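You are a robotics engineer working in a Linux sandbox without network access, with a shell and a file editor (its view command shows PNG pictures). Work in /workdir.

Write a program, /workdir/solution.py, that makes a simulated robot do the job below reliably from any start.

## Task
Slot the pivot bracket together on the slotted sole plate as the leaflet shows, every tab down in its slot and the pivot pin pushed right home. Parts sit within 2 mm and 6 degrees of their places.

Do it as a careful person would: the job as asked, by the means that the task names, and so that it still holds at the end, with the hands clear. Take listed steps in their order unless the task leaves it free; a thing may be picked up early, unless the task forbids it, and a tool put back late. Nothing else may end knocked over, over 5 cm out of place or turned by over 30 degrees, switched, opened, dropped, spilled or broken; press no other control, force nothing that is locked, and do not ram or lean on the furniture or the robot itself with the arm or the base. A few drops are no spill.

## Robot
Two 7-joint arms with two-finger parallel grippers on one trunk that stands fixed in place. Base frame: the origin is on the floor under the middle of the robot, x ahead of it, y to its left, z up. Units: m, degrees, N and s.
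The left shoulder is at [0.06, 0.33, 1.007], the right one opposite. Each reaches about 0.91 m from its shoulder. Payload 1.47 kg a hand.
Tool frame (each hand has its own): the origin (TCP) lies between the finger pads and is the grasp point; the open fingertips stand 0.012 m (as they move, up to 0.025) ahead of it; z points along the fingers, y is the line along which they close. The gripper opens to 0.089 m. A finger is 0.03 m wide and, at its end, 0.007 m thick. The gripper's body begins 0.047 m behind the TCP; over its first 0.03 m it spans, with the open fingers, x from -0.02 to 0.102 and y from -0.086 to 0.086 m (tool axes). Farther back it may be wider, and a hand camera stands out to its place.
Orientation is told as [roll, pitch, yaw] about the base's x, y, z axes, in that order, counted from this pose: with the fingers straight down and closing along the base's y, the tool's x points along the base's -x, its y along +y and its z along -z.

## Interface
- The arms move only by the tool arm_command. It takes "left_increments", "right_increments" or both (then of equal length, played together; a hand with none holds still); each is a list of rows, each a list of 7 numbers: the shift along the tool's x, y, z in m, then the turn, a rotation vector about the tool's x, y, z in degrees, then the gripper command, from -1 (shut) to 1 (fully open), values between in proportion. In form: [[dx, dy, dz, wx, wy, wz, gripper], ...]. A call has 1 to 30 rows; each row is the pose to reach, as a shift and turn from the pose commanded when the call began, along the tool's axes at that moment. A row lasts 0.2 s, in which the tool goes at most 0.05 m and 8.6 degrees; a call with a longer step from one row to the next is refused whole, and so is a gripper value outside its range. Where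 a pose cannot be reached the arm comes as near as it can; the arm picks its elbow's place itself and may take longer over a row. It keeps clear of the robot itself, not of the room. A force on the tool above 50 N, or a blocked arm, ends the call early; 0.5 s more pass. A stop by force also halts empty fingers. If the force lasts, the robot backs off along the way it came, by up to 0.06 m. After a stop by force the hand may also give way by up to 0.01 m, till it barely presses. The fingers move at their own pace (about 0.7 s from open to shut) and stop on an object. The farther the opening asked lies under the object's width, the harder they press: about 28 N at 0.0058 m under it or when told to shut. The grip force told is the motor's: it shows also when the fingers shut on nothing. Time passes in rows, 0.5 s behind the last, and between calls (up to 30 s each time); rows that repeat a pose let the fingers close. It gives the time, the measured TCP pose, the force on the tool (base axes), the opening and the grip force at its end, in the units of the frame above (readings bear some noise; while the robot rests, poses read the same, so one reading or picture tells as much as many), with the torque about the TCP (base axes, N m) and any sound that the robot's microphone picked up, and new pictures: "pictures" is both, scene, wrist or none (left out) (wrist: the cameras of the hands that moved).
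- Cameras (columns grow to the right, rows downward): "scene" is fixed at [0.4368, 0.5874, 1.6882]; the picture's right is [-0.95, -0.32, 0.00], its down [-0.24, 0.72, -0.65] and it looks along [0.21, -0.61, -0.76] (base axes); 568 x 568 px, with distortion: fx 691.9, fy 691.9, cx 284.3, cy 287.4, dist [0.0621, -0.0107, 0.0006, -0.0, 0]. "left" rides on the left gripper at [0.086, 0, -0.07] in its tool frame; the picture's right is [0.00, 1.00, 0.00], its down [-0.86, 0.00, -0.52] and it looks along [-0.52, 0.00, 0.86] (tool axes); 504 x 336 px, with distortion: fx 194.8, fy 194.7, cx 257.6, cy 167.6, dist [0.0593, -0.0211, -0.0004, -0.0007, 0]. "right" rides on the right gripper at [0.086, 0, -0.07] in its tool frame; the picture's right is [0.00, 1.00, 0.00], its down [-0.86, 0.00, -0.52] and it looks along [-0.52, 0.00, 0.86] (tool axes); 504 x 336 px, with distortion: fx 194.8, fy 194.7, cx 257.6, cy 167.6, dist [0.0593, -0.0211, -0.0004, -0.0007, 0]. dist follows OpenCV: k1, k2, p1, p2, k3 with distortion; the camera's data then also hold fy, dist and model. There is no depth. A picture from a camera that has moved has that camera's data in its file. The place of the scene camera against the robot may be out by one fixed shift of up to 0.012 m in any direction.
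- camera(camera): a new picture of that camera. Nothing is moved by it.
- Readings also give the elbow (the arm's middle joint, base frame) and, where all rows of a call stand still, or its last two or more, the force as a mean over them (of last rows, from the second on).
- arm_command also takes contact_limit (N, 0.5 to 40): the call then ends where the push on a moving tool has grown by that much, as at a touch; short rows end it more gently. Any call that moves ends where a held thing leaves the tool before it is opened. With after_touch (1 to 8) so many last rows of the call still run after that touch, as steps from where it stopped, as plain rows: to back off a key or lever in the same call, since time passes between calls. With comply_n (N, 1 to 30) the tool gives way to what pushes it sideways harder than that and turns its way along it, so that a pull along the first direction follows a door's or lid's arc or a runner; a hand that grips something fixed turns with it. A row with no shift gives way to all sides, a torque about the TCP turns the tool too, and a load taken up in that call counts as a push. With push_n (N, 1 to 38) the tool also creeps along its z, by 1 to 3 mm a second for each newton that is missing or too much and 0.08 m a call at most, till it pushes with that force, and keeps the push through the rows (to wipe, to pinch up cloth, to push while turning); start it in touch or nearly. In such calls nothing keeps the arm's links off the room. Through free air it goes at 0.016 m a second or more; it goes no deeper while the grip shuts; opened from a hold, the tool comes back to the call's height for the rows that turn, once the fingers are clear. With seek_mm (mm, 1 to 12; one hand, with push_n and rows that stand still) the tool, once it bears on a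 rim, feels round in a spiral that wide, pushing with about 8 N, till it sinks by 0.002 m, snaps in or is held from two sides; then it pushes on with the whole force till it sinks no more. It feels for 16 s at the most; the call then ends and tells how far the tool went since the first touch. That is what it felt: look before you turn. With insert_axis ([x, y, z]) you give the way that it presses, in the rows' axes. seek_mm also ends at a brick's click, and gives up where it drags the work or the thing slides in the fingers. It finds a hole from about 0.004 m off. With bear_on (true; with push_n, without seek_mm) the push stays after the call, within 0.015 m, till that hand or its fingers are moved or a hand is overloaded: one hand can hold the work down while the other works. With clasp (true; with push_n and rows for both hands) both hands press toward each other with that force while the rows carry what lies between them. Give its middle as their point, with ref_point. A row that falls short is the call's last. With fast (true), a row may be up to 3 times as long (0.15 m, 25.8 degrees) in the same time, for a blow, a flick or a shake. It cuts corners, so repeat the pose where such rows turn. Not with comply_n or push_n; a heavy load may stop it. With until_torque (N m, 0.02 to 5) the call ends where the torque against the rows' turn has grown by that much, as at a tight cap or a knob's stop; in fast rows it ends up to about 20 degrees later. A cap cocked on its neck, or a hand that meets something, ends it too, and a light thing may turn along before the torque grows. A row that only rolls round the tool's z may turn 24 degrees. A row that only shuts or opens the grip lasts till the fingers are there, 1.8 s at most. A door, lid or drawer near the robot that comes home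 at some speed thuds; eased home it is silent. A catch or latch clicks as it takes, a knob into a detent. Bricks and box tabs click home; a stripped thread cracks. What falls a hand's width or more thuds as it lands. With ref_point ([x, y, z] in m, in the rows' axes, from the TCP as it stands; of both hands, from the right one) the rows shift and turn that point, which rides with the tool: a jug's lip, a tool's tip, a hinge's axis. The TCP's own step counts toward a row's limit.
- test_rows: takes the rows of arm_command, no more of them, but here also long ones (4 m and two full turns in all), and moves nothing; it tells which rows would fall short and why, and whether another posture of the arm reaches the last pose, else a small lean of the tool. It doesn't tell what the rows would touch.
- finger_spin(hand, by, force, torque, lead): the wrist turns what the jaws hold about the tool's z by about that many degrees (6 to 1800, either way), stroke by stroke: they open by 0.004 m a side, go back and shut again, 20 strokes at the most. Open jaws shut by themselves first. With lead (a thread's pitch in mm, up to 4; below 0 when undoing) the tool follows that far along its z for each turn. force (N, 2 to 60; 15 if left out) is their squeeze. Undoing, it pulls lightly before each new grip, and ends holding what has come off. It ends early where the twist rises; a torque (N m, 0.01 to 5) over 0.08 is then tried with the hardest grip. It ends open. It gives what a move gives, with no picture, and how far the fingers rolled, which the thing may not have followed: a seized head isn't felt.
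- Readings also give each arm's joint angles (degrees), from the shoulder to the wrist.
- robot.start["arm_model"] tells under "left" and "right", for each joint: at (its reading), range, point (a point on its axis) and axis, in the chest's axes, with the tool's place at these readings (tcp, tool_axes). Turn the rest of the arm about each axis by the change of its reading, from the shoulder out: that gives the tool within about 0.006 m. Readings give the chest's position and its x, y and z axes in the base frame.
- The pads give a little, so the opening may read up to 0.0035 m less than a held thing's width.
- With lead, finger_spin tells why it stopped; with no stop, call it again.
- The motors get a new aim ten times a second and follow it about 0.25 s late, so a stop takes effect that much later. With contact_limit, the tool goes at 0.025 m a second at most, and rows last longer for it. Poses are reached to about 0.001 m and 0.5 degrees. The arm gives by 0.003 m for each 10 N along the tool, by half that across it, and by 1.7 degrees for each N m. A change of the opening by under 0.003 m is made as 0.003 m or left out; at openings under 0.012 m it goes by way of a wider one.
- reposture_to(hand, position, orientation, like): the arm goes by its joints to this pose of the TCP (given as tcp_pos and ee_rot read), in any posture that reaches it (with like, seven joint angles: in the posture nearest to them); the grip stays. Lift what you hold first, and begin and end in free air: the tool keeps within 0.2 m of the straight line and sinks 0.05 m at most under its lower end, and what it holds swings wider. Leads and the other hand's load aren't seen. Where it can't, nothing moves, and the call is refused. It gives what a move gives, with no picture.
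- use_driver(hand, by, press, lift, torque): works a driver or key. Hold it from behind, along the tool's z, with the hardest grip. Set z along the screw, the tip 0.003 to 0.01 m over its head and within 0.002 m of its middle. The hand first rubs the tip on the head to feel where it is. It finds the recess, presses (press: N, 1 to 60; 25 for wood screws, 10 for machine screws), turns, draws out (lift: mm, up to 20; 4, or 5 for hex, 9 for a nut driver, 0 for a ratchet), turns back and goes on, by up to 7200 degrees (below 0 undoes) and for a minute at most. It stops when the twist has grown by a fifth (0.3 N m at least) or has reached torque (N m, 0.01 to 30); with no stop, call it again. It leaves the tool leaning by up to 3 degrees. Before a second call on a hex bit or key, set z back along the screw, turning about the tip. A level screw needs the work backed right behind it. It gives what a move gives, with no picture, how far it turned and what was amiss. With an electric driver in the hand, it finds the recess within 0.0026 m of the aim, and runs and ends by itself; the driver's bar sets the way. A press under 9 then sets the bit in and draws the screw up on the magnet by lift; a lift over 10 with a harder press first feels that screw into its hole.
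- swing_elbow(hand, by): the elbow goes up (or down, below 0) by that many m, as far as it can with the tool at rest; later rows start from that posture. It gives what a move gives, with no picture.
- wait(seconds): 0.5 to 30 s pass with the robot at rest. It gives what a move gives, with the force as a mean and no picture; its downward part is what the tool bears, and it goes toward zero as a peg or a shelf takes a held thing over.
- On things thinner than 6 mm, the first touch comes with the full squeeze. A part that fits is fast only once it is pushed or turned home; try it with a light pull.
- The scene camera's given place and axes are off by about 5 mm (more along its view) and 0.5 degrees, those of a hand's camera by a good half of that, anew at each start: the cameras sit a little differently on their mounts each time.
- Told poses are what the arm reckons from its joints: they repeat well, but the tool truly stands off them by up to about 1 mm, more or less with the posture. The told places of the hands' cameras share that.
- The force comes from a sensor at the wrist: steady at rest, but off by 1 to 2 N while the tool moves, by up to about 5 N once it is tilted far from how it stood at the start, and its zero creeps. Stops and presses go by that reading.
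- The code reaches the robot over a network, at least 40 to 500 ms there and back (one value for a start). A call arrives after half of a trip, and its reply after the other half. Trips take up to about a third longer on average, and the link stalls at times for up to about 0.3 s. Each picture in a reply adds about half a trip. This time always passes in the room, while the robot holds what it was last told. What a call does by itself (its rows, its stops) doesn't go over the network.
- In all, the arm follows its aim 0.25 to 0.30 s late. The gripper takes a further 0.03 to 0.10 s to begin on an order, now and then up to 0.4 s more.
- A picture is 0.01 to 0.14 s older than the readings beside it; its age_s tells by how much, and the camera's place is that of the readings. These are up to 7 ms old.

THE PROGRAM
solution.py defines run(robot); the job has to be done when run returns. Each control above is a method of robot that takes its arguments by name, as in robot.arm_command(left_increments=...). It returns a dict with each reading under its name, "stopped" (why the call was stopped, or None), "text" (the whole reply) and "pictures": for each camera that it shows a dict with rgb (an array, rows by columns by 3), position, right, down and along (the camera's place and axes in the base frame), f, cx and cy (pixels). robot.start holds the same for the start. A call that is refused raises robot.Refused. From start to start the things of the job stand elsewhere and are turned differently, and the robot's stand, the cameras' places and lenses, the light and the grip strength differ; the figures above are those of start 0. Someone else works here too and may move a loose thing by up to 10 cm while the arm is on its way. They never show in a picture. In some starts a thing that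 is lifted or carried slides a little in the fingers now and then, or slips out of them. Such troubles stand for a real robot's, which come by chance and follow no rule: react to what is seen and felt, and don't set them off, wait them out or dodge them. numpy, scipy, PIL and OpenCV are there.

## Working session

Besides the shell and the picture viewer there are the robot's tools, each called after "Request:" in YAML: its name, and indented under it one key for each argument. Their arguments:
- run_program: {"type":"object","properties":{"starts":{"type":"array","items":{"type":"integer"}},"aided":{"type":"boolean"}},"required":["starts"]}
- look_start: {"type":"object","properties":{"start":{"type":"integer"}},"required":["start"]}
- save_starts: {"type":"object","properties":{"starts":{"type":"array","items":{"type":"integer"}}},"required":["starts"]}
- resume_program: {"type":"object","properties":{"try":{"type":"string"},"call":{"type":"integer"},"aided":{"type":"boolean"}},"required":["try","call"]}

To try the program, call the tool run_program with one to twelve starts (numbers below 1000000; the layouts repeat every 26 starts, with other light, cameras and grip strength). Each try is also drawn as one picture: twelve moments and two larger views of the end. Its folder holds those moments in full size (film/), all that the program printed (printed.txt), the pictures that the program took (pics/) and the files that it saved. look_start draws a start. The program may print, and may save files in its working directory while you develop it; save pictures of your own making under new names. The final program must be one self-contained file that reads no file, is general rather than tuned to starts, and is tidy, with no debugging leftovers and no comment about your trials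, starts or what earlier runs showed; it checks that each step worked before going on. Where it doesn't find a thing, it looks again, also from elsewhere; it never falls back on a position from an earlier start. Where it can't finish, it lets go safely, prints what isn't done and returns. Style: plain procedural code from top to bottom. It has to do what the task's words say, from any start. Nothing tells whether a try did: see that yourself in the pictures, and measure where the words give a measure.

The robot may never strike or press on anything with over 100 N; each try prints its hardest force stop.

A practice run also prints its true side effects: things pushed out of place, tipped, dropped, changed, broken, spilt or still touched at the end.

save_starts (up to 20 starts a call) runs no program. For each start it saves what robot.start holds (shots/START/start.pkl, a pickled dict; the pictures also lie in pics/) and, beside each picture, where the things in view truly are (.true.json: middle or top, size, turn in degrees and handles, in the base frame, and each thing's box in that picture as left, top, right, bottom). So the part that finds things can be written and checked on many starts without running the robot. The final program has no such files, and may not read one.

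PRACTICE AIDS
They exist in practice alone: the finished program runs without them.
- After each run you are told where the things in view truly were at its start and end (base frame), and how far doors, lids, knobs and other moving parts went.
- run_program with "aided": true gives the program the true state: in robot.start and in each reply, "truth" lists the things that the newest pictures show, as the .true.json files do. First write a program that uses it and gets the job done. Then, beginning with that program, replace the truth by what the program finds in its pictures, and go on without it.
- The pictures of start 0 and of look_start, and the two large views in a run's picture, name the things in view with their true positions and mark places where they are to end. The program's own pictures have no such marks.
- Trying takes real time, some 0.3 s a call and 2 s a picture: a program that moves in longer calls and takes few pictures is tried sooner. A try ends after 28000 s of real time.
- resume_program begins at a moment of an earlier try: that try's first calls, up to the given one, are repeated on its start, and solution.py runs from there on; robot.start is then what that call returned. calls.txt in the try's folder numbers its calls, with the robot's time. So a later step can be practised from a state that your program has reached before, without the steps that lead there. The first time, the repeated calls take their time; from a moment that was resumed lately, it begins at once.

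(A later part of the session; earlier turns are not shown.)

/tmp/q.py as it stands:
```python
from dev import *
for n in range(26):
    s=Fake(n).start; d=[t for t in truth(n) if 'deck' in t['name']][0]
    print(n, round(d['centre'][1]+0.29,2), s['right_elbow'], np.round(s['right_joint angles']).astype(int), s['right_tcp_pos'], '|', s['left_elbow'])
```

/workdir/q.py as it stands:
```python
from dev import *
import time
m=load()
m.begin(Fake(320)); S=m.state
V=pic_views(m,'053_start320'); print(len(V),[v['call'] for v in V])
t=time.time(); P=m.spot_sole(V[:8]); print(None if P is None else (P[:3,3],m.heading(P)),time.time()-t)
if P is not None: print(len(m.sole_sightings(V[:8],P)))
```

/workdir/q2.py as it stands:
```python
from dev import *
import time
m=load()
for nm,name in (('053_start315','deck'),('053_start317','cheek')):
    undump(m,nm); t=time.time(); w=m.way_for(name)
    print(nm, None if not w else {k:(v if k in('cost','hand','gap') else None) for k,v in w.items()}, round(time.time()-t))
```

```bash
cd /workdir && cat src/g_handle.py && cat snip.py
```

```text
# ---------------------------------------------------------------- picking up and putting in

UNITS = np.array([MM, MM, MM, DEG, DEG, DEG])
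RELIEF = np.array([2.6, 2.6, 2.6, 0.8, 0.8, 0.8])      # N for which the hand gives way by a mm, N m for a degree
BEARABLE = np.array([3.4, 3.4, 3.4, 0.5, 0.5, 0.5])    # N and N m that do not yet shift the sole plate
YIELDING = np.array([0, 0, 0, 0.3, 0.3, 0])            # the same for a part that lets its slots guide it
WHOLE_STEPS = np.array(list(itertools.product(range(-4, 5), repeat=3)))
# How far short of its seat each part meets its first slot, in mm.
RIMS = {"boss": 5, "long rib": 5, "cross rib": 40, "deck": 5, "cheek": 50, "pin": 65}
# The quick and the slow sweep that find a part's slots: which of its six freedoms, and by how many mm or degrees.
SWEEPS = {"boss": ((0, 1.3), (1, 1.3)), "long rib": ((1, 1), (5, 0.6)), "cross rib": ((1, 1), (5, 0.7)),
          "deck": ((1, 1), (5, 0.6)), "cheek": ((3, 1.3), (5, 1.2)), "pin": ((0, 1.5), (1, 1.5))}


def grip(hand, part, pose, hold):
    """Brings the fingers round a part that has this pose and shuts them; the pads centre and square it."""
    grasp = pose @ hold["tool"]
    set_fingers({hand: hold["opening"]})
    move(hand, [backed_off(grasp, 0.035)])
    if follow(hand, [grasp], contact_limit=6) and apart(tool_pose(hand), grasp)[0] > 0.002:
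        raise RuntimeError("the fingers met something on their way to the " + part["name"])
    set_fingers({hand: 0})
    if not hold["least"] <= finger_gap(hand) <= hold["width"] + 0.002:
        raise RuntimeError("the fingers missed the " + part["name"])
    off = untwist(inverse(tool_pose(hand)) @ grasp) * [1, 0, 1, 0, 1, 0]
    state["held"][hand], state["grip"][hand] = (part, twist(off) @ inverse(hold["tool"])), finger_gap(hand)


def take(way):
    """Goes over the part, makes sure that it is still there, and grips it."""
    part, hand, hold, pose = way["part"], way["hand"], way["hold"], way["pose"]
    name, things = part["name"], others_than()
    print("   == " + name, hand, np.round(pose[:3, 3], 3), "lean", round(180 - tilt_of(pose @ hold["tool"])), "w", hold["width"], "cost %.1f" % way["cost"], "to", np.round(way["goal"][:3, 3], 3))  # DBG
    park(*HANDS)
    for height in np.arange(0.05, 0.15, 0.01):
        over = within_reach(hand, backed_off(pose @ hold["tool"], height))
        if clearance(carry(over, hand_points(FULL_OPENING)), things) > 0.008:
            break
    state["opening"][hand] = FULL_OPENING
    travel(hand, over)
    level = flat_pose(*pose[:3, 3], heading(pose))
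    starts = [shift(0.003 * aside) @ level for aside in ([0 * X, X, -X, Y, -Y] if name == "boss" else [0 * X])]
    found = best_fit(moved(SHAPES[name], inverse(level) @ pose), starts, [look(hand)], (3, 3, 0.7, 0, 0, 2),
                     others_than(part), (4, 2.5, 1.5, 1.2))
    print("   part fit", name, round(found["match"], 2), found["count"], six(level, found["pose"]))  # DBG
    lose(part)
    if found["match"] < (0.35 if part["astray"] else 0.48):
        raise RuntimeError("the %s is not where it was" % name)
    part["pose"] = levelled(found["pose"], level[2, 3]) @ inverse(level) @ pose
    grip(hand, part, part["pose"], hold)


def let_go(hand):
    state["held"].pop(hand, None)
    set_fingers({hand: min(finger_gap(hand) + PLAY, FULL_OPENING)})
    move(hand, [within_reach(hand, backed_off(tool_pose(hand), 0.045))], step=0.015)


def wrench_on(hand):
    return np.array([state["reading"][hand + "_force"], state["reading"][hand + "_torque"]])


def nudge(hand, point, axes, change):
    """Shifts and turns a point that rides with the tool by about so many mm and degrees along these axes.

    The arm moves by whole mm and half degrees along the base's axes, so the nearest such step is asked
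    for; where staying put sideways is nearly as good, it stays put. Returns why it stopped early, or None.
    """
    tool, halves = tool_pose(hand), 2 * axes @ change[3:]
    spin = np.trunc(halves + 0.4 * np.sign(halves)) / 2 * DEG
    wanted, steps = change[:3] + np.cross(spin, tool[:3, 3] - point) @ axes / MM, WHOLE_STEPS @ axes
    step = WHOLE_STEPS[np.argmin(np.square(steps - wanted) @ [1, 1, 0.4] + 0.2 * np.hypot(*steps.T[:2]))]
    return send({hand: [twist(np.r_[tool[:3, 3] + step * MM, spin]) @ frame(tool[:3, :3])]})


def feel_in(hand, goal, way_out, tare, patience, drops_home=False):
    """Works the held part to its goal in short steps, led by the force; whether it got there.

    Poses are kept as offsets from the goal, in mm and degrees, with z along the way out. While the
    part sinks it gives way to what touches it; where it bears on a rim it is swept to and fro.
    A part that drops home by itself is there as soon as it has entered.
    """
    part, in_hand = state["held"][hand]
    out, rim = way_out @ goal[:3, :3], RIMS[part["name"]]
    lean = twist(np.r_[0, 0, 0, unit(np.cross(Z, out)) * np.arccos(np.clip(out[2], -1, 1))])
    goal, in_hand = goal @ lean, in_hand @ lean
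    quick, slow = np.zeros((2, 6))
    (first, quick[first]), (second, slow[second]) = SWEEPS[part["name"]]
    middle, level, stuck = np.zeros(6), np.inf, 0
    while True:
        pose = tool_pose(hand) @ in_hand
        now = untwist(inverse(goal) @ pose) / UNITS
        force, torque = wrench_on(hand) - tare
        push = np.ravel([force, torque + np.cross((tool_pose(hand) - pose)[:3, 3], force)] @ goal[:3, :3])
        level, stuck = (now[2], 0) if now[2] < level - 0.4 else (level, stuck + 1)
        print("      feel", stuck, np.round(now, 1), np.round(push[:3], 1), np.round(push[3:], 2))  # DBG
        deep, touched = now[2] < 2.3, np.linalg.norm(force) > 1.3
        if deep and drops_home:
            return True
        home = deep and stuck > 0 and push[2] > 4
        over = home or stuck > patience + 4 * deep or now[2] < -6
        wanted, limit = middle, BEARABLE
        if over:
            limit = 0
        elif stuck > 2 and not deep:
            size, phase = min(0.7 + stuck / 50, 1.8), 2 * np.pi * (stuck - 2)
            wanted = middle + size * (quick * np.sin(phase / 13) + slow * np.sin(phase / 47))
        elif touched:
            limit = YIELDING
            guided = (YIELDING == 0) & ((quick + slow == 0) | (now[2] < rim - 1))
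            middle[guided] = now[guided]
        change = np.clip(wanted - now, (push - limit) / RELIEF, (push + limit) / RELIEF)
        press = 0.5 if over else 5.5 if deep or stuck % 13 == 2 else 3.2
        wary = stuck or over or touched or now[2] < 9 or -3 < now[2] - rim < 4.5
        change[2] = (push[2] - press) / RELIEF[2] if wary else -3
        stopped = nudge(hand, pose[:3, 3], goal[:3, :3], change)
        if stopped:
            raise RuntimeError("the %s could not be put in (%s)" % (part["name"], stopped.split(";")[0]))
        if over:
            return home


def set_down(hand, goal, lift):
    """Carries the held part to a place on the bench or in its rack and leaves it there."""
    part, in_hand = state["held"][hand]
    carry_to(hand, raised(goal, LIFTS[part["name"]]) @ inverse(in_hand), lift)
    feel_in(hand, goal, Z, wrench_on(hand), 20, part["name"] != "boss")
    part.update(pose=goal, known=part["name"] == "boss" and tilt_of(goal) < 1)
    let_go(hand)


def watch(watcher):
    """A picture by one hand's camera of what the other one holds."""
    view, hand = look(watcher), other_hand(watcher)
    mask_lumps(view, tool_pose(hand), gripper_lumps(finger_gap(hand)))
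    return view


def watching_poses(watcher):
    """Poses from which this hand's camera sees the face of the part in the other hand, the best first."""
    hand = other_hand(watcher)
    pose, busy = held_pose(hand), cKDTree(carry(tool_pose(hand), moving_points(hand)))
    things, points, options = others_than(), hand_points(FULL_OPENING)[::3], []
    for distance, spin, out, aside, glance in itertools.product(
            (0.24, 0.3), (0, 50, -50, 100, -100), (10, 30, 50, 70), (0, 25, -25, 50, -50), (0, 28, -28)):
        camera = gaze(watcher, pose[:3, 3], distance, spin, out, aside) @ MOUNT @ turn(Y, glance)
        sight, tool = unit(pose[:3, 3] - camera[:3, 3]) @ pose[:3, :3], camera @ inverse(MOUNT)
        facing = np.hypot(*sight[:2]) if state["held"][hand][0]["name"] == "boss" else abs(sight[1])
        if facing > 0.35:
            options.append((arm_cost(watcher, [tool]) / 15 + distance + abs(glance) / 400 - min(facing, 0.65), tool))
    for cost, tool in sorted(options, key=lambda option: option[0]):
        placed = carry(tool, points)
        if (cost < np.inf and fence_room(placed) > 0.05 and clearance(placed, things) > 0.02
                and all(busy.query(carry(on_way, points), distance_upper_bound=0.06)[0].min() > 0.06
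                        for on_way in swing(watcher, tool, home_pose(watcher), 0)[::2])):
            yield tool


def side_views(hand):
    """A picture of the held part's face by the other hand's camera, if that hand has room."""
    watcher, view = other_hand(hand), None
    state["opening"][watcher] = FULL_OPENING
    for tool in itertools.islice(watching_poses(watcher), 5):
        try:
            travel(watcher, tool)
            view = watch(watcher)
            travel(watcher, home_pose(watcher))
        except (RuntimeError, state["robot"].Refused):
            park(watcher)
        if view:
            view["pose"] = sole_pose() @ inverse(fit_work([view])) @ view["pose"]
            return [view]
    return []


def measure_hold(hand, views):
    """Finds out from the hand's own picture and these views how the part sits in the fingers; whether it could be seen.

    The part may have slid down in them or pivoted between the pads.
    """
    if not views:
        return False
    part, pads = state["held"][hand][0], tool_pose(hand) @ shift(0, 0, 0.015)
    at_pads, views, fits = inverse(pads) @ held_pose(hand), views + [look(hand)], []
    for tilts in ((0, 6, -6), [tilt for tilt in range(-70, 71, 10) if tilt]):
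        starts = [backed_off(pads, -down) @ turn(Y, tilt) for down in (0, 0.005, 0.01) for tilt in tilts]
        fits.append(best_fit(moved(SHAPES[part["name"]], at_pads), starts, views, (6, 0.5, 6, 0.2, 6, 0.3), others_than()))
        if fits[-1]["match"] > 0.5 or part["name"] == "boss":
            break
    found = max(fits, key=lambda found: found["match"] * min(1, found["count"] / 100))
    print("  hold", part["name"], len(views), round(found["match"], 2), found["count"], six(held_pose(hand), found["pose"] @ at_pads))  # DBG
    seen = found["match"] > 0.4 and found["count"] > 30
    if seen:
        state["held"][hand] = (part, inverse(tool_pose(hand)) @ found["pose"] @ at_pads)
    return seen


def hand_over(way):
    """Holds the part up for the other hand, which takes it."""
    giver, taker, part = way["hand"], other_hand(way["hand"]), way["part"]
    carry_to(giver, way["meeting"] @ inverse(state["held"][giver][1]), LIFTS[part["name"]])
    state["opening"][taker] = FULL_OPENING
    travel(taker, held_pose(giver) @ way["second"]["tool"] @ shift(0, 0, -0.08))
    if not measure_hold(giver, [watch(taker)]) or apart(held_pose(giver), way["meeting"])[1] > 15:
        raise RuntimeError("the %s has turned in the fingers" % part["name"])
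    grip(taker, part, held_pose(giver), way["second"])
    let_go(giver)
    park(giver)


def line_up(hand, seat):
    """Looks at the held part and the plate together and sets the part just before its seat; gives the goal."""
    (part, in_hand), view = state["held"][hand], look(hand)
    name = part["name"]
    held = fit(SHAPES[name], held_pose(hand), [view], (3, 1, 3, 0.2, 3, 0.3), (6, 4, 2.5, 1.5, 1.2))
    print("   held fit", name, round(held["match"], 2), held["count"], six(held_pose(hand), held["pose"]))  # DBG
    in_hand = shift(0, (inverse(tool_pose(hand)) @ held["pose"] - in_hand)[1, 3], 0) @ in_hand
    state["held"][hand] = (part, in_hand)
    put_sole(levelled(fit_work([view]), sole_pose()[2, 3]))
    ready = before_seat(name, sole_pose() @ seat, STANDOFFS[name])
    distance, angle = apart(held_pose(hand), ready)
    if distance > 0.0015 or angle > 0.8:
        move(hand, [ready @ inverse(in_hand)], step=0.005)
    return sole_pose() @ seat


def put_in(hand, goal):
    """Carries the held part to its seat, feels it home, lets go and checks that it sits."""
    part, in_hand = state["held"][hand]
    name, seat = part["name"], inverse(sole_pose()) @ goal
    way_out = (before_seat(name, goal, 1) - goal)[:3, 3]
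    carry_to(hand, before_seat(name, goal, STANDOFFS[name]) @ inverse(in_hand), LIFTS[name])
    if state["work_in_doubt"]:
        raise RuntimeError("something was heard to fall")
    for attempt in range(3):
        if attempt or part["astray"] and name != "boss":
            measure_hold(hand, side_views(hand))
        goal = line_up(hand, seat)
        tare = wrench_on(hand)
        if feel_in(hand, goal, way_out, tare, 4, name == "boss"):
            break
        measure_hold(hand, side_views(hand))
        off = (held_pose(hand) - goal)[:3, 3]
        in_line = np.linalg.norm(np.cross(off, way_out)) < 0.0025 and apart(held_pose(hand), goal)[1] < 3
        if (in_line or attempt) and feel_in(hand, goal, way_out, tare, 60, name == "boss"):
            break
        move(hand, [shift(way_out * (STANDOFFS[name] - (held_pose(hand) - goal)[:3, 3] @ way_out)) @ tool_pose(hand)], 0.003)
    else:
        raise RuntimeError("the %s would not go in" % name)
    print("   in", name, hand, attempt, six(goal, held_pose(hand)))  # DBG
    part.update(pose=goal, seat=seat, known=True)
    let_go(hand)
    check_seat(part, way_out, look(hand))


def carry_out(way):
    """Takes a part and brings it to its goal, which is its seat or else a spot on the bench."""
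    part, hand = way["part"], way["hand"]
    part["tries"].append((hand, way["hold"]["tool"]))
    take(way)
    if "meeting" in way:
        hand_over(way)
        hand = other_hand(hand)
    if is_on_plate(way["goal"][:3, 3]):
        put_in(hand, way["goal"])
    else:
        set_down(hand, way["goal"], LIFTS[part["name"]])
    part["tries"].clear()


def check_seat(part, way_out, view):
    """A glance at the part that was just seated and at the bosses; any doubt calls for a look from all round."""
    slack = (4, 0.5, 0.5, 0.5, 2, 2) if part["name"] == "pin" else (0.5, 0.5, 4, 2, 2, 0.5)
    found = fit(SHAPES[part["name"]], part["pose"], [view], slack, (5, 3, 2, 1.5, 1.2), others_than(part))
    shares = [brass_share(view, boss["pose"], others_than(boss)) for boss in things_named("boss") if boss["seat"] is not None]
    print("   seat fit", part["name"], round(found["match"], 2), found["count"], six(part["pose"], found["pose"]), [s if s is None else round(s, 2) for s in shares])  # DBG
    if (found["match"] < 0.45 or (found["pose"] - part["pose"])[:3, 3] @ way_out > 0.002
            or any(share is not None and share < 0.2 for share in shares)):
        state["work_in_doubt"] = True

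# ---- forced drops (development only)
_rng = np.random.default_rng()
DROPS = {}
_carry0 = carry_to
def carry_to(hand, goal, lift):
    part = state["held"][hand][0]; name = part["name"]
    if not DROPS.get(name) or part["astray"]:
        return _carry0(hand, goal, lift)
    DROPS[name] -= 1
    start = raised(tool_pose(hand), lift); legs = carrying_legs(hand, start, goal)
    n = len(legs[0]) + len(legs[-1]); k = int(_rng.integers(n // 6, n - 2))
    move(hand, [start, legs[0][0]], step=0.01)
    leg = legs[0]
    if k >= len(leg):
        move(hand, leg[2:-1:2] + leg[-1:], step=0.018); k -= len(leg); leg = legs[-1]; move(hand, leg[:1], step=0.01)
    k = max(0, min(k, len(leg) - 3))
    move(hand, leg[2:k:2] + leg[k:k + 1], step=0.018)
    part["pose"] = held_pose(hand); del state["held"][hand]
    state["opening"][hand] = min(FULL_OPENING, finger_gap(hand) + 0.045)
    follow(hand, leg[k + 1:k + 4] + [leg[min(k + 3, len(leg) - 1)]] * 2)
    _dbg("   DROP", name, np.round(part["pose"][:3, 3], 3), state["reading"].get("heard"))
    raise RuntimeError("forced drop of " + name)
_begin1 = begin
def begin(robot):
    _begin1(robot); DROPS.clear()
    DROPS[str(_rng.choice(["long rib", "cross rib"]))] = 1
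    DROPS[str(_rng.choice(["deck", "cheek", "pin"]))] = 1
```

```bash
cd /workdir && export OMP_NUM_THREADS=1 && sed -i "s/m=load()/m=load(*'abcdefghy')/" q.py q2.py && (python3 q.py & python3 q2.py; wait)
```

```text
24 [5, 8, 10, 13, 18, 20, 23, 25, 31, 33, 36, 38, 44, 46, 49, 51, 57, 59, 62, 64, 70, 72, 75, 77]
(array([ 0.74, -0.1 ,  0.75]), np.float64(158.0)) 1.6603121757507324
5
053_start315 {'cost': np.float64(6.7795168255248415), 'part': None, 'hand': 'right', 'hold': None, 'pose': None, 'goal': None} 2
053_start317 {'cost': np.float64(4.137095975654992), 'part': None, 'hand': 'left', 'hold': None, 'pose': None, 'goal': None} 8
```

```bash
cd /workdir && cat src/e_search.py src/h_plate.py
```

```text
# ---------------------------------------------------------------- finding again what has fallen or been moved

def free_seats(name):
    taken = [part["seat"] for part in things_named(name) if part["seat"] is not None]
    return [seat for seat in SEATS[name] if all(apart(seat, other)[0] > 0.01 for other in taken)]


def is_on_plate(point):
    return bool(np.all(np.abs(carry(inverse(sole_pose()), point)[:2]) < (0.12, 0.08)))


def lose(part):
    part.update(known=False, seat=None)


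def note_pose(part, pose):
    """Notes where a lost part was found, and whether that is in its rack or in one of its seats."""
    name = part["name"]
    part.update(pose=pose, known=True, astray=True)
    state["far_fence"] = max(state["far_fence"], middle_of(part)[0] + 0.025)
    for place in twins(name, part["laid_out"]) if name != "boss" else ():
        distance, angle = apart(place, pose)
        if distance < 0.003 and angle < 5:
            part["pose"] = place
    for seat in [twin for seat in free_seats(name) for twin in twins(name, seat)]:
        distance, angle = apart(sole_pose() @ seat, pose)
        if distance < 0.0022 and angle < (10 if name == "boss" else 4):
            part.update(pose=sole_pose() @ seat, seat=seat)


def fit_work(views):
    """The pose in which close views show the sole plate with all that is seated on it."""
    built = [thing for thing in state["things"] if thing["name"] == "sole" or thing["seat"] is not None]
    shape = [body for thing in built for body in moved(SHAPES[thing["name"]], inverse(sole_pose()) @ thing["pose"])]
    others = others_than(*built) + [(SHAPES[part["name"]], held_pose(hand)) for hand, (part, _) in state["held"].items()]
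    found = fit(shape, sole_pose(), views, (6, 6, 1, 0.1, 0.1, 3), (5, 3, 2, 1.5, 1.2), others)
    print("   sole fit", round(found["match"], 2), found["count"], six(sole_pose(), found["pose"]))  # DBG
    if found["match"] < 0.4:
        raise RuntimeError("the sole plate is not where it was")
    return found["pose"]


def check_work():
    """Looks at the work from all round: notes where the plate lies, and which parts have left their seats."""
    sole = things_named("sole")[0]
    views = close_views(sole["pose"][:3, 3] + 0.01 * Z)
    found = fit(SHAPES["sole"], sole["pose"], views, (10, 10, 0.3, 0, 0, 5), (9, 6, 4, 2.5, 1.5), others_than(sole))
    pose = found["pose"] if found["match"] > 0.4 else find_or_look_again("sole", overview())
    put_sole(levelled(min(twins("sole", pose), key=lambda twin: apart(twin, sole["pose"])[1]), sole["pose"][2, 3]))
    seated = [part for name in NEEDED for part in things_named(name) if part["seat"] is not None]
    for part in seated:
        found = fit(SHAPES[part["name"]], part["pose"], views, (2, 2, 2, 1, 1, 1), (3, 2, 1.5), others_than(part))
        print("   still", part["name"], round(found["match"], 2), found["count"], six(part["pose"], found["pose"]))  # DBG
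        off = (found["pose"] - part["pose"])[:3, 3]
        in_place = found["match"] > 0.42 and np.linalg.norm(off) < 0.0032 and off[2] < 0.002
        if part["name"] in ("boss", seated[-1]["name"]) and found["count"] > 40 and not in_place:
            lose(part)
    state["work_in_doubt"] = False


def boss_pose(views, point):
    """How the boss near this point lies, or None where there is none."""
    others, floors = others_than(), np.array([state["bench"]] + [sole_pose()[2, 3]] * is_on_plate(point))
    fits = []
    for floor, tilt in itertools.product(floors, BOSS_TILTS):
        attitude, slack = resting_boss(np.zeros(3), 0, tilt), (5, 5, 0.7, 0, 0, 20 * bool(tilt % 180))
        shape = moved(SHAPES["boss"], attitude)
        starts = [flat_pose(*point[:2], floor, yaw) for yaw in range(0, 360, 30 if tilt % 180 else 360)]
        found = best_fit(shape, starts, views, slack, others, (6, 4, 2.5, 1.5))
        starts = [found["pose"] @ turn(Z, yaw) @ shift(0.003 * way) for yaw in (0, 180) for way in (0 * X, X, -X, Y, -Y)]
        found = best_fit(shape, starts, views, slack, others, (3, 2, 1.5, 1.2))
        fits.append(dict(found, pose=found["pose"] @ attitude))
    pose = max(fits, key=lambda found: found["match"] * found["count"] ** 0.15)["pose"]
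    found = fit(SHAPES["boss"], pose, views, ANY_WAY, (3, 2, 1.5, 1.2), others)
    pose = found["pose"]
    print("  boss seen", [(round(float(f["match"]), 2), f["count"]) for f in fits], np.round(pose[:3, 3], 3), round(tilt_of(pose)), round(found["match"], 2), found["count"])  # DBG
    if found["match"] < 0.45:
        return None
    tilt = min(BOSS_TILTS, key=lambda usual: abs(usual - tilt_of(pose)))
    tilt = tilt if abs(tilt - tilt_of(pose)) < 9 else tilt_of(pose)
    yaw, middle = np.arctan2(pose[1, 2], pose[0, 2]) / DEG, carry(pose, MIDDLES["boss"])
    lowest = middle[2] - carry(resting_boss(np.zeros(3), 0, tilt), MIDDLES["boss"])[2]
    floor = floors[np.abs(floors - lowest).argmin()]
    return resting_boss(np.r_[middle[:2], floor if abs(floor - lowest) < 0.003 else lowest], yaw, tilt)


def find_boss_again(boss):
    """Where a lost boss lies: first it is sought round its last place, then all over the bench."""
    def is_new(pose):
        return pose is not None and all(np.linalg.norm((carry(pose, MIDDLES["boss"]) - middle_of(other))[:2]) > 0.014
                                        for other in things_named("boss") if other["known"])

    last = middle_of(boss)
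    for spin in (None, 0, -45, 45):
        views = close_views(last) if spin is None else overview(spin)
        poses = find_bosses(views, [other for other in others_than() if other[0] is not SHAPES["boss"]])
        for pose in filter(is_new, poses):
            point = carry(pose, MIDDLES["boss"])
            near = spin is None and np.linalg.norm(point - last) < 0.05
            pose = boss_pose(views if near else close_views(point), point)
            if is_new(pose):
                return pose
    return None


def part_pose(part, views, spot):
    """The best fit of a lost rib, deck, cheek or pin to these views of a spot, however it lies; or None."""
    name, others, bench = part["name"], others_than(), state["bench"]
    points, tangents = edge_cloud(views, np.r_[spot[:2] - 0.16, bench - 0.004], np.r_[spot[:2] + 0.16, bench + 0.125])
    new = ((points[:, 2] > bench + 0.0025) & (distances(points, others, 0.003) > 0.0025) & (points[:, 1] < BENCH_AREA[1][1])
           & (points[:, 0] < state["far_fence"] + 0.05 + 0.55 * (points[:, 2] - bench)))
    starts = [part["pose"]]
    if new.sum() > 50:
        starts += cloud_poses(SHAPES[name] + PIN_PLAN * (name == "pin"), points[new], tangents[new], bench)
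    centre, fits = shift((outline(name).min(0) + outline(name).max(0)) / 2), []
    for _ in range(2):
        fits += [fit(SHAPES[name], pose, views, (6, 6, 6, 10, 10, 10), (5, 3, 2, 1.5, 1.2), others) for pose in starts]
        fits = sorted((found for found in fits if found["count"] > 30 * len(views) and all(
            np.linalg.norm(carry(found["pose"], MIDDLES[name]) - middle_of(other)) > 0.006
            for other in things_named(name) if other["known"])), key=lambda found: -found["match"])
        starts = [found["pose"] @ centre @ change @ inverse(centre) for found in fits[:2]
                  for change in (turn(X, 180), turn(Z, 180), *(shift(0.004 * way) for way in (X, -X, Y, -Y, Z, -Z)))]
    print("  part seen", name, np.round(spot[:2], 2), len(views), new.sum(), [round(float(f["match"]), 2) for f in fits[:8]], fits and (fits[0]["count"], np.round(carry(fits[0]["pose"], MIDDLES[name]), 3), round(tilt_of(fits[0]["pose"]))))  # DBG
    return fits[0] if fits else None


def right_way_up(name, pose):
    """The deck is the same on both faces, and the pin all round."""
    if name == "deck" and pose[2, 2] < 0:
        return pose @ shift(2 * MIDDLES[name]) @ turn(X, 180)
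    if name == "pin":
        return pose @ turn(X, np.arctan2(-pose[2, 1], pose[2, 2]) / DEG)
    return pose


def find_part_again(part):
    """Where a lost part lies: first it is sought round its last place, then all over the bench."""
    last, level = middle_of(part), state["bench"] + 0.015
    spots = [np.array([x, y, level]) for x in (0.6, 0.78) for y in np.arange(state["side_fence"] + 0.16, 0.36, 0.2)]
    for spot in [np.r_[last[:2], level]] + sorted(spots, key=lambda spot: np.linalg.norm(spot - last)):
        found = part_pose(part, close_views(spot), spot)
        if found and found["match"] > 0.4:
            middle = carry(found["pose"], MIDDLES[part["name"]])
            if found["match"] < 0.55 or np.linalg.norm(middle - spot) > 0.07:
                found = part_pose(dict(part, pose=found["pose"]), close_views(middle, 8), middle)
            if found and found["match"] > 0.47:
                return right_way_up(part["name"], found["pose"])
    return None


def find_again(part):
    """Looks for a lost part and notes where it lies; whether it was found."""
    pose = find_boss_again(part) if part["name"] == "boss" else find_part_again(part)
    if pose is not None:
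        note_pose(part, pose)
    return pose is not None


# ---------------------------------------------------------------- drawing the plate within reach

PLATE_RIM = np.array([(x, y, z) for x in range(-110, 111, 10) for y in range(-70, 71, 10) for z in (-3, 14)
                      if abs(x) == 110 or abs(y) == 70]) * MM
FINGER_CORNER = DOWN @ turn(Y, 40) @ shift(0.015, 0, -finger_tip(0))


def pick_options(part):
    """(cost, hand, hold) for each way in which an arm reaches the part, easiest first."""
    name = part["name"]
    options = [(hold["cost"] + min(arm_cost(hand, [pose @ hold["tool"], raised(pose, LIFTS[name]) @ hold["tool"]])
                                   for pose in twins(name, part["pose"])), hand, hold["tool"])
               for hand in HANDS for hold in usual_holds(name)]
    return sorted((option for option in options if option[0] < np.inf), key=lambda option: option[0])


def building_cost(sole, options):
    """How hard the arms would find it to fill the seats of a plate that lies so."""
    total = 0
    for name, parts in options.items():
        costs = np.full((len(parts), len(SEATS[name])), 50.0)
        for row, col in np.ndindex(costs.shape):
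            for cost, hand, hold in parts[row]:
                for pose in twins(name, sole @ SEATS[name][col]) if cost < costs[row, col] else ():
                    tools = [pose @ hold, before_seat(name, pose, STANDOFFS[name]) @ hold]
                    costs[row, col] = min(costs[row, col], cost + 1.5 * arm_cost(hand, tools))
        total += costs[linear_sum_assignment(costs)].sum()
    return total


def in_the_way(route, point):
    """Whether a boss at this point would be touched by the plate."""
    return any(np.linalg.norm(np.maximum(np.abs(carry(inverse(pose), point)[:2]) - (0.11, 0.07), 0)) < 0.019 for pose in route)


def plate_routes():
    """Ways to slide the plate toward the robot, as lists of poses, the best first; staying put is one of them."""
    start, yaw = sole_pose()[:3, 3], heading(sole_pose())
    bosses = things_named("boss")
    fixed = others_than(*bosses, *things_named("sole"))
    options = {name: [pick_options(part) for part in things_named(name)] for name in NEEDED if name != "boss"}
    routes = []
    for dx, dy, swing_by in itertools.product(np.arange(0, 0.6 - start[0], -0.02), np.arange(-0.03, 0.07, 0.03), (0, 20, -20)):
        route = [flat_pose(start[0] + dx * s, start[1] + dy * s, start[2], yaw + swing_by * s) for s in np.linspace(0, 1, 7)]
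        effort = np.hypot(dx, dy) / 0.08 + abs(swing_by) / 40
        if effort > 0.01:
            rooms = [distances(carry(pose, PLATE_RIM), fixed, 0.03).min() for pose in route[::2]]
            if min(rooms) < min(0.012, rooms[0] - 0.001) or rooms[-1] < 0.02 or carry(route[-1], PLATE_RIM)[:, 0].min() < 0.51:
                continue
            effort += 0.5 + 0.7 * sum(in_the_way(route, boss["pose"][:3, 3]) for boss in bosses)
        routes.append((effort + building_cost(route[-1], options), route))
    return [route for _, route in sorted(routes, key=lambda entry: entry[0])]


def finger_paths(route):
    """Poses for both hands that draw the plate along the route by two of its corner holes, or None."""
    things = others_than(*things_named("sole"), *things_named("boss"))
    choices = {hand: [] for hand in HANDS}
    for hand, seat in itertools.product(HANDS, SEATS["boss"]):
        holes = [(pose @ seat)[:3, 3] for pose in route]
        tools = [flat_pose(*hole, bearing(hand, hole)) @ FINGER_CORNER for hole in holes]
        if max(stretch(hand, tool) for tool in tools) < LONGEST_REACH - 0.02:
            choices[hand].append((3 * holes[0][0] + max(room_cost(raised(tool, 0.002), 0, things) for tool in tools[::3]), tools))
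    points = hand_points(0)[::3]
    for left, right in sorted(itertools.product(*choices.values()), key=lambda pair: pair[0][0] + pair[1][0]):
        pairs = list(zip(left[1], right[1]))[::3]
        if left[0] + right[0] < np.inf and all(
                a[1, 3] - b[1, 3] > 0.07 and cKDTree(carry(a, points)).query(carry(b, points))[0].min() > 0.035 for a, b in pairs):
            return {"left": left[1], "right": right[1]}
    return None


def slide_plate(route, paths):
    park(*HANDS)
    for hand in HANDS:
        state["opening"][hand] = 0
        travel(hand, raised(paths[hand][0], 0.015))
        for _ in range(2):
            follow(hand, [raised(paths[hand][0], -0.009)], contact_limit=4)
            if tool_pose(hand)[2, 3] < paths[hand][0][2, 3] - 0.0012:
                break
        else:
            raise RuntimeError("a fingertip did not find its hole in the sole plate")
    offsets = {hand: shift(tool_pose(hand)[:3, 3] - paths[hand][0][:3, 3] - 0.004 * Z) for hand in HANDS}
    stopped = send({hand: [offsets[hand] @ between(a, b, share) for a, b in zip(tools, tools[1:]) for share in (0.25, 0.5, 0.75, 1)]
                    for hand, tools in paths.items()})
    behind = np.mean([tool_pose(hand)[:2, 3] - (offsets[hand] @ paths[hand][-1])[:2, 3] for hand in HANDS], 0)
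    put_sole(shift(*behind, 0) @ route[-1])
    send({hand: [raised(tool_pose(hand), up) for up in (0.01, 0.025, 0.05)] for hand in HANDS})
    if stopped:
        raise RuntimeError("the sole plate stuck")


def clearing_way(boss, route):
    """A way to stand a boss where the plate will not sweep, or None."""
    return fetching_way(boss, lambda spot: not any(in_the_way(route, spot + 0.012 * way) for way in (X, -X, Y, -Y)))


def bring_plate_near():
    """One step toward having the plate where the arms can build on it. It is slid while bare, as it may jolt."""
    for route in plate_routes()[:12]:
        if np.allclose(route[0], route[-1]):
            break
        paths = finger_paths(route)
        ways = [clearing_way(boss, route) for boss in things_named("boss") if paths and in_the_way(route, boss["pose"][:3, 3])]
        if paths and all(ways):
            if ways:
                return carry_out(ways[0])
            slide_plate(route, paths)
            state["work_in_doubt"] = True
            break
    state["plate_near"] = True
```

```bash
cd /workdir && sh build.sh && cat src/z_debug.py | head -60
```

```text
# ---- development only
import pickle as _pk, time as _tm
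_LOG = []
_send0, _look0 = send, look
_print0 = print
_F = []
def _dbg(*a):
    if not _F: _F.append(open("log.txt", "w"))
    _print0(*a, file=_F[0], flush=True)
def print(*a):
    if str(a[0]).startswith(("Looking again", "Stopped")): a = ("TROUBLE", state["reading"]["t"]) + a[1:]
    _dbg(*a)
    if not str(a[0]).startswith(("  ",)): _print0(*a)
def six(a, b):
    return np.round(untwist(inverse(a) @ b) / [MM, MM, MM, DEG, DEG, DEG], 2)
np.set_printoptions(suppress=True, linewidth=200)
def send(paths, **o):
    aim = 1 if __import__("sys")._getframe(2).f_code.co_name == "nudge" else None
    try: r = _send0(paths, **o)
    except RuntimeError:
        _dbg("      LOST", state["reading"]["t"], state["reading"]["stopped"], state["reading"].get("heard"), [(p["name"], np.round(held_pose(h)[:3, 3], 3)) for h, (p, q) in state["held"].items()]); raise
    R = state["reading"]
    for h, p in paths.items() if aim is None or r else ():
        e = (tool_pose(h)[:3, 3] - p[-1][:3, 3]) * 1e3
        _dbg("      %6.1f %s n%d %s e%s a%.1f F%s T%s w%.1f q7 %d el%.2f s%.3f q6 %d %s %s %s" % (R["t"], h[0], len(p), np.round(p[-1][:3, 3], 3), np.round(e, 1), apart(tool_pose(h), p[-1])[1], R[h + "_force"], R[h + "_torque"], R[h + "_gripper_width"] * 1e3,
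              R[h + "_joint angles"][6], R[h + "_elbow"][1], stretch(h, p[-1]), R[h + "_joint angles"][5], "pred %d %.2f" % (lambda b, e: (b, e[1]))(*wrist_and_elbow(h, within_reach(h, p[-1]))), {k: v for k, v in o.items() if k in ("contact_limit", "push_n", "seek_mm", "comply_n")} or "", (r or "")[:150]))
    for k in R:
        if not k.startswith(("left_", "right_", "chest")) and k not in ("t", "text", "stopped", "pictures", "truth") and "joints allow" not in k + str(R[k]) and "so far" not in k: _dbg("         >>", k, str(R[k])[:300])
    return r
def look(hand):
    v = _look0(hand)
    d = {k: v[k] for k in ("pose", "tool", "hand", "f", "c", "dist")}
    d.update(rgb=v["rgb"].astype(np.uint8), t=state["reading"]["t"], gap=finger_gap(hand), bench=state["bench"], things=[dict(t, **{"in hand": any(t is p for p, _ in state["held"].values())}) for t in state["things"]],
             opening=dict(state["opening"]), held={h: (p["name"], q) for h, (p, q) in state["held"].items()}, truth=_TRUTH[0],
             extra={k: (dict(state[k]) if k == "grip" else state[k]) for k in ("grip", "far_fence", "side_fence", "plate_near", "bosses_were_in")})
    _dbg("      look #%d %s" % (len(_LOG), hand)); _LOG.append(0)
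    with open("views.pkl", "ab") as f: _pk.dump(d, f)
    return v
_TRUTH = [None]
_begin0 = begin
def begin(robot):
    _begin0(robot)
    cam = robot.camera
    def camera(**k):
        r = cam(**k); _TRUTH[0] = r.get("truth"); return r
    try: robot.camera = camera
    except Exception as e: _dbg("no wrap", e)
_send1 = send
def send(paths, **o):
    before = {h: (state["reading"][h + "_joint angles"], tool_pose(h)) for h in paths}
    r = _send1(paths, **o)
    if __import__("sys")._getframe(1).f_code.co_name != "nudge":
        with open("moves.pkl", "ab") as f:
            for h, p in paths.items(): _pk.dump(dict(hand=h, q0=before[h][0], t0=before[h][1], poses=p, q1=state["reading"][h + "_joint angles"], t1=tool_pose(h), elbow=state["reading"][h + "_elbow"], stopped=r, t=state["reading"]["t"]), f)
    return r
```

Request:
run_program:
  starts: [320,315,317,316]

```text
start 320: the program ran to its end; ended at 1354 s after 743 calls; force stops 0; side effects: none; picture: runs/056_start320/film.png
truly, at the start (base frame, m): slotted sole plate middle [0.745, -0.098, 0.743], turned 159.0 degrees; long rib middle [0.71, 0.145, 0.771], turned -90.0 degrees; sloped cross rib middle [0.61, 0.145, 0.769], turned -90.0 degrees; round-topped cheek plate middle [0.765, -0.297, 0.799], turned -90.0 degrees; long rib middle [0.76, 0.145, 0.771], turned -90.0 degrees; sloped cross rib middle [0.66, 0.145, 0.769], turned -90.0 degrees; round-topped cheek plate middle [0.765, -0.383, 0.799], turned -90.0 degrees; narrow deck plate middle [0.67, -0.34, 0.765], turned -90.0 degrees; threaded weld boss middle [0.841, 0.104, 0.75], turned -43.0 degrees; threaded weld boss middle [0.549, -0.084, 0.75], turned 99.0 degrees; threaded weld boss middle [0.625, -0.49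, 0.75], turned -22.0 degrees; threaded weld boss middle [0.566, -0.019, 0.75], turned -137.0 degrees; pivot pin middle [0.584, -0.34, 0.764], turned 0.0 degrees; blue stop pin middle [0.587, 0.354, 0.768], turned -90.0 degrees; blue stop pin middle [0.643, 0.354, 0.768], turned -90.0 degrees
truly, at the end (base frame, m): slotted sole plate middle [0.69, -0.099, 0.743], turned 157.0 degrees; long rib middle [0.681, -0.119, 0.766], turned -23.0 degrees; sloped cross rib middle [0.745, -0.122, 0.764], turned -113.0 degrees; round-topped cheek plate middle [0.672, -0.091, 0.795], turned -113.0 degrees; long rib middle [0.699, -0.078, 0.766], turned -23.0 degrees; sloped cross rib middle [0.635, -0.075, 0.763], turned -113.0 degrees; round-topped cheek plate middle [0.709, -0.107, 0.795], turned 67.0 degrees; narrow deck plate middle [0.691, -0.099, 0.789], turned -23.0 degrees; threaded weld boss middle [0.625, -0.015, 0.751], turned -109.0 degrees; threaded weld boss middle [0.585, -0.111, 0.751], turned 133.0 degrees; threaded weld boss middle [0.795, -0.086, 0.751], turned -99.0 degrees; pivot pin middle [0.69, -0.099, 0.821], turned -112.0 degrees; blue stop pin middle [0.587, 0.354, 0.768], turned -90.0 degrees; blue stop pin middle [0.643, 0.354, 0.768], turned -90.0 degrees; short frame tube middle [0.76, 0.351, 0.752], turned 0.0 degrees; short frame tube middle [0.76, 0.413, 0.752], turned 0.0 degrees
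TROUBLE 1113.3 the pin is not where it was
The bracket is together.

start 315: the program crashed; ended at 378 s after 181 calls; force stops 0; side effects: none; picture: runs/056_start315/film.png
truly, at the start (base frame, m): slotted sole plate middle [0.717, -0.051, 0.743], turned -91.0 degrees; long rib middle [0.71, 0.195, 0.771], turned -90.0 degrees; sloped cross rib middle [0.61, 0.195, 0.769], turned -90.0 degrees; round-topped cheek plate middle [0.765, -0.247, 0.799], turned -90.0 degrees; long rib middle [0.76, 0.195, 0.771], turned -90.0 degrees; sloped cross rib middle [0.66, 0.195, 0.769], turned -90.0 degrees; round-topped cheek plate middle [0.765, -0.333, 0.799], turned -90.0 degrees; narrow deck plate middle [0.67, -0.29, 0.765], turned -90.0 degrees; threaded weld boss middle [0.571, -0.2, 0.75], turned 84.0 degrees; threaded weld boss middle [0.821, 0.052, 0.75], turned -135.0 degrees; threaded weld boss middle [0.569, 0.056, 0.75], turned 58.0 degrees; threaded weld boss middle [0.576, -0.032, 0.75], turned 118.0 degrees; pivot pin middle [0.584, -0.29, 0.764], turned 0.0 degrees; orange star knob middle [0.57, 0.585, 0.754], turned 0.0 degrees; blue stop pin middle [0.587, 0.516, 0.768], turned -90.0 degrees; red spacer block middle [0.575, 0.684, 0.75], turned -90.0 degrees
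truly, at the end (base frame, m): slotted sole plate middle [0.717, -0.051, 0.743], turned -91.0 degrees; long rib middle [0.71, 0.195, 0.771], turned -90.0 degrees; sloped cross rib middle [0.61, 0.195, 0.769], turned -90.0 degrees; round-topped cheek plate middle [0.765, -0.247, 0.799], turned -90.0 degrees; long rib middle [0.76, 0.195, 0.771], turned -90.0 degrees; sloped cross rib middle [0.66, 0.195, 0.769], turned -90.0 degrees; round-topped cheek plate middle [0.765, -0.333, 0.799], turned -90.0 degrees; narrow deck plate middle [0.67, -0.29, 0.765], turned -90.0 degrees; threaded weld boss middle [0.571, -0.2, 0.75], turned 84.0 degrees; threaded weld boss middle [0.821, 0.052, 0.75], turned -135.0 degrees; threaded weld boss middle [0.569, 0.05, 0.75], turned 120.0 degrees; threaded weld boss middle [0.549, 0.109, 0.75], turned 133.0 degrees; pivot pin middle [0.584, -0.29, 0.764], turned 0.0 degrees; blue stop pin middle [0.587, 0.404, 0.768], turned -90.0 degrees; blue stop pin middle [0.587, 0.46, 0.768], turned -90.0 degrees; blue stop pin middle [0.643, 0.404, 0.768], turned -90.0 degrees
npy>", line 203, in _run_module_as_main
  File "<frozen runpy>", line 88, in _run_code
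  File "solution.py", line 2342, in run
    step()
    ~~~~^^
  File "solution.py", line 2329, in build
    if not find_lost(NEEDED) or not still_to_do() or not next_step() and not doubt_places():
                                                         ~~~~~~~~~^^
  File "solution.py", line 2291, in next_step
    bring_plate_near()
    ~~~~~~~~~~~~~~~~^^
  File "solution.py", line 2067, in bring_plate_near
    ways = [clearing_way(boss, route) for boss in things_named("boss") if paths and in_the_way(route, boss["pose"][:3, 3])]
            ~~~~~~~~~~~~^^^^^^^^^^^^^
  File "solution.py", line 2058, in clearing_way
    return fetching_way(boss, lambda spot: not any(in_the_way(route, spot + 0.012 * way) for way in (X, -X, Y, -Y)))
  File "solution.py", line 1634, in fetching_way
    return easiest(ways_to(boss, goals)) or easiest(ways_to(boss, goals, with_snug(cramped_holds(0))))
                   ~~~~~~~^^^^^^^^^^^^^
  File "solution.py", line 1538, in ways_to
    for hold, hand in itertools.product(sorted(choices or picking_holds(part), key=lambda hold: hold["cost"]), HANDS):
                                                          ~~~~~~~~~~~~~^^^^^^
  File "solution.py", line 1484, in picking_holds
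    return with_snug(holds(part)) if part["astray"] else holds(part)
                     ~~~~~^^^^^^
  File "solution.py", line 1480, in holds
    return [*usual_holds(part["name"]), *(spare_holds(part["name"]) if part["astray"] else ())]
           ^^^^^^^^^^^^^^^^^^^^^^^^^^^^^^^^^^^^^^^^^^^^^^^^^^^^^^^^^^^^^^^^^^^^^^^^^^^^^^^^^^^^
  File "solution.py", line 1459, in spare_holds
    yield from edge_holds(name, roll=roll)
  File "solution.py", line 1436, in edge_holds
    places = {"long rib": [(0, 20, 0, 40), (39, 20, 0, 50), (-39, 20, 0, 50)],
             ~~~~~~~~~~~~~~~~~~~~~~~~~~~~~~~~~~~~~~~~~~~~~~~~~~~~~~~~~~~~~~~~~
              "cross rib": [(0, 20, 0, 40), (18, 20, 0, 40), (-18, 20, 0, 40)], "cheek": [(0, 12, 90, 52), (0, -18, 90, 30)],
              ~~~~~~~~~~~~~~~~~~~~~~~~~~~~~~~~~~~~~~~~~~~~~~~~~~~~~~~~~~~~~~~~~~~~~~~~~~~~~~~~~~~~~~~~~~~~~~~~~~~~~~~~~~~~~~~
              "deck": [(0, 0, 0, 60), (30, 0, 0, 60), (-30, 0, 0, 60)], "pin": []}[name]
              ~~~~~~~~~~~~~~~~~~~~~~~~~~~~~~~~~~~~~~~~~~~~~~~~~~~~~~~~~~~~~~~~~~~~^^^^^^
KeyError: 'boss'

start 317: the program ran to its end; ended at 1019 s after 731 calls; force stops 0; side effects: none; picture: runs/056_start317/film.png
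truly, at the start (base frame, m): slotted sole plate middle [0.687, 0.018, 0.743], turned -97.0 degrees; long rib middle [0.71, 0.245, 0.771], turned -90.0 degrees; sloped cross rib middle [0.61, 0.245, 0.769], turned -90.0 degrees; round-topped cheek plate middle [0.765, -0.197, 0.799], turned -90.0 degrees; long rib middle [0.76, 0.245, 0.771], turned -90.0 degrees; sloped cross rib middle [0.66, 0.245, 0.769], turned -90.0 degrees; round-topped cheek plate middle [0.765, -0.283, 0.799], turned -90.0 degrees; narrow deck plate middle [0.67, -0.24, 0.765], turned -90.0 degrees; threaded weld boss middle [0.813, 0.133, 0.75], turned -102.0 degrees; threaded weld boss middle [0.562, -0.132, 0.75], turned -5.0 degrees; threaded weld boss middle [0.558, -0.083, 0.75], turned -180.0 degrees; threaded weld boss middle [0.823, -0.079, 0.75], turned -161.0 degrees; pivot pin middle [0.584, -0.24, 0.764], turned 0.0 degrees
truly, at the end (base frame, m): slotted sole plate middle [0.671, 0.018, 0.743], turned -97.0 degrees; long rib middle [0.649, 0.021, 0.766], turned -97.0 degrees; sloped cross rib middle [0.663, -0.041, 0.763], turned -7.0 degrees; round-topped cheek plate middle [0.674, 0.039, 0.795], turned 173.0 degrees; long rib middle [0.693, 0.015, 0.766], turned -97.0 degrees; sloped cross rib middle [0.678, 0.078, 0.763], turned -7.0 degrees; round-topped cheek plate middle [0.669, -0.001, 0.795], turned 173.0 degrees; narrow deck plate middle [0.671, 0.019, 0.789], turned -97.0 degrees; threaded weld boss middle [0.734, 0.103, 0.751], turned -123.0 degrees; threaded weld boss middle [0.608, -0.067, 0.751], turned -8.0 degrees; threaded weld boss middle [0.631, 0.116, 0.751], turned -142.0 degrees; threaded weld boss middle [0.711, -0.079, 0.751], turned 143.0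 degrees; pivot pin middle [0.671, 0.019, 0.821], turned -7.0 degrees; short frame tube middle [0.76, 0.451, 0.752], turned 0.0 degrees
TROUBLE 804.9 a part slipped out of the fingers
The bracket is together.

start 316: the program crashed; ended at 368 s after 199 calls; force stops 0; side effects: none; picture: runs/056_start316/film.png
truly, at the start (base frame, m): slotted sole plate middle [0.7, -0.12, 0.743], turned 68.0 degrees; long rib middle [0.71, 0.145, 0.771], turned -90.0 degrees; sloped cross rib middle [0.61, 0.145, 0.769], turned -90.0 degrees; round-topped cheek plate middle [0.765, -0.297, 0.799], turned -90.0 degrees; long rib middle [0.76, 0.145, 0.771], turned -90.0 degrees; sloped cross rib middle [0.66, 0.145, 0.769], turned -90.0 degrees; round-topped cheek plate middle [0.765, -0.383, 0.799], turned -90.0 degrees; narrow deck plate middle [0.67, -0.34, 0.765], turned -90.0 degrees; threaded weld boss middle [0.544, -0.235, 0.75], turned -105.0 degrees; threaded weld boss middle [0.55, 0.108, 0.75], turned -34.0 degrees; threaded weld boss middle [0.558, -0.013, 0.75], turned -173.0 degrees; threaded weld boss middle [0.632, 0.04, 0.75], turned -119.0 degrees; pivot pin middle [0.584, -0.34, 0.764], turned 0.0 degrees
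truly, at the end (base frame, m): slotted sole plate middle [0.624, -0.091, 0.743], turned 88.0 degrees; long rib middle [0.71, 0.145, 0.771], turned -90.0 degrees; sloped cross rib middle [0.61, 0.145, 0.769], turned -90.0 degrees; round-topped cheek plate middle [0.765, -0.297, 0.799], turned -90.0 degrees; long rib middle [0.76, 0.145, 0.771], turned -90.0 degrees; sloped cross rib middle [0.66, 0.145, 0.769], turned -90.0 degrees; round-topped cheek plate middle [0.765, -0.383, 0.799], turned -90.0 degrees; narrow deck plate middle [0.67, -0.34, 0.765], turned -90.0 degrees; threaded weld boss middle [0.599, -0.267, 0.75], turned -104.0 degrees; threaded weld boss middle [0.574, 0.003, 0.751], turned -33.0 degrees; threaded weld boss middle [0.55, 0.06, 0.75], turned -157.0 degrees; threaded weld boss middle [0.679, -0.001, 0.751], turned 179.0 degrees; pivot pin middle [0.584, -0.34, 0.764], turned 0.0 degrees; blue stop pin middle [0.587, 0.354, 0.768], turned -90.0 degrees; blue stop pin middle [0.587, 0.41, 0.768], turned -90.0 degrees; blue stop pin middle [0.587, 0.466, 0.768], turned -90.0 degrees
TROUBLE 274.7 the fingers missed the boss
Traceback (most recent call last):
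  File "solution.py", line 2342, in run
    step()
    ~~~~^^
  File "solution.py", line 2329, in build
    if not find_lost(NEEDED) or not still_to_do() or not next_step() and not doubt_places():
                                                         ~~~~~~~~~^^
  File "solution.py", line 2294, in next_step
    way = way_for_bosses() if to_do[0] == "boss" else None
          ~~~~~~~~~~~~~~^^
  File "solution.py", line 2263, in way_for_bosses
    ways = shared_ways(upright, goals)
  File "solution.py", line 1556, in shared_ways
    ways = [ways_to(part, goals) for part in parts]
            ~~~~~~~^^^^^^^^^^^^^
  File "solution.py", line 1538, in ways_to
    for hold, hand in itertools.product(sorted(choices or picking_holds(part), key=lambda hold: hold["cost"]), HANDS):
                                                          ~~~~~~~~~~~~~^^^^^^
  File "solution.py", line 1484, in picking_holds
    return with_snug(holds(part)) if part["astray"] else holds(part)
                     ~~~~~^^^^^^
  File "solution.py", line 1480, in holds
    return [*usual_holds(part["name"]), *(spare_holds(part["name"]) if part["astray"] else ())]
           ^^^^^^^^^^^^^^^^^^^^^^^^^^^^^^^^^^^^^^^^^^^^^^^^^^^^^^^^^^^^^^^^^^^^^^^^^^^^^^^^^^^^
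  File "solution.py", line 1459, in spare_holds
    yield from edge_holds(name, roll=roll)
  File "solution.py", line 1436, in edge_holds
    places = {"long rib": [(0, 20, 0, 40), (39, 20, 0, 50), (-39, 20, 0, 50)],
             ~~~~~~~~~~~~~~~~~~~~~~~~~~~~~~~~~~~~~~~~~~~~~~~~~~~~~~~~~~~~~~~~~
KeyError: 'boss'
```

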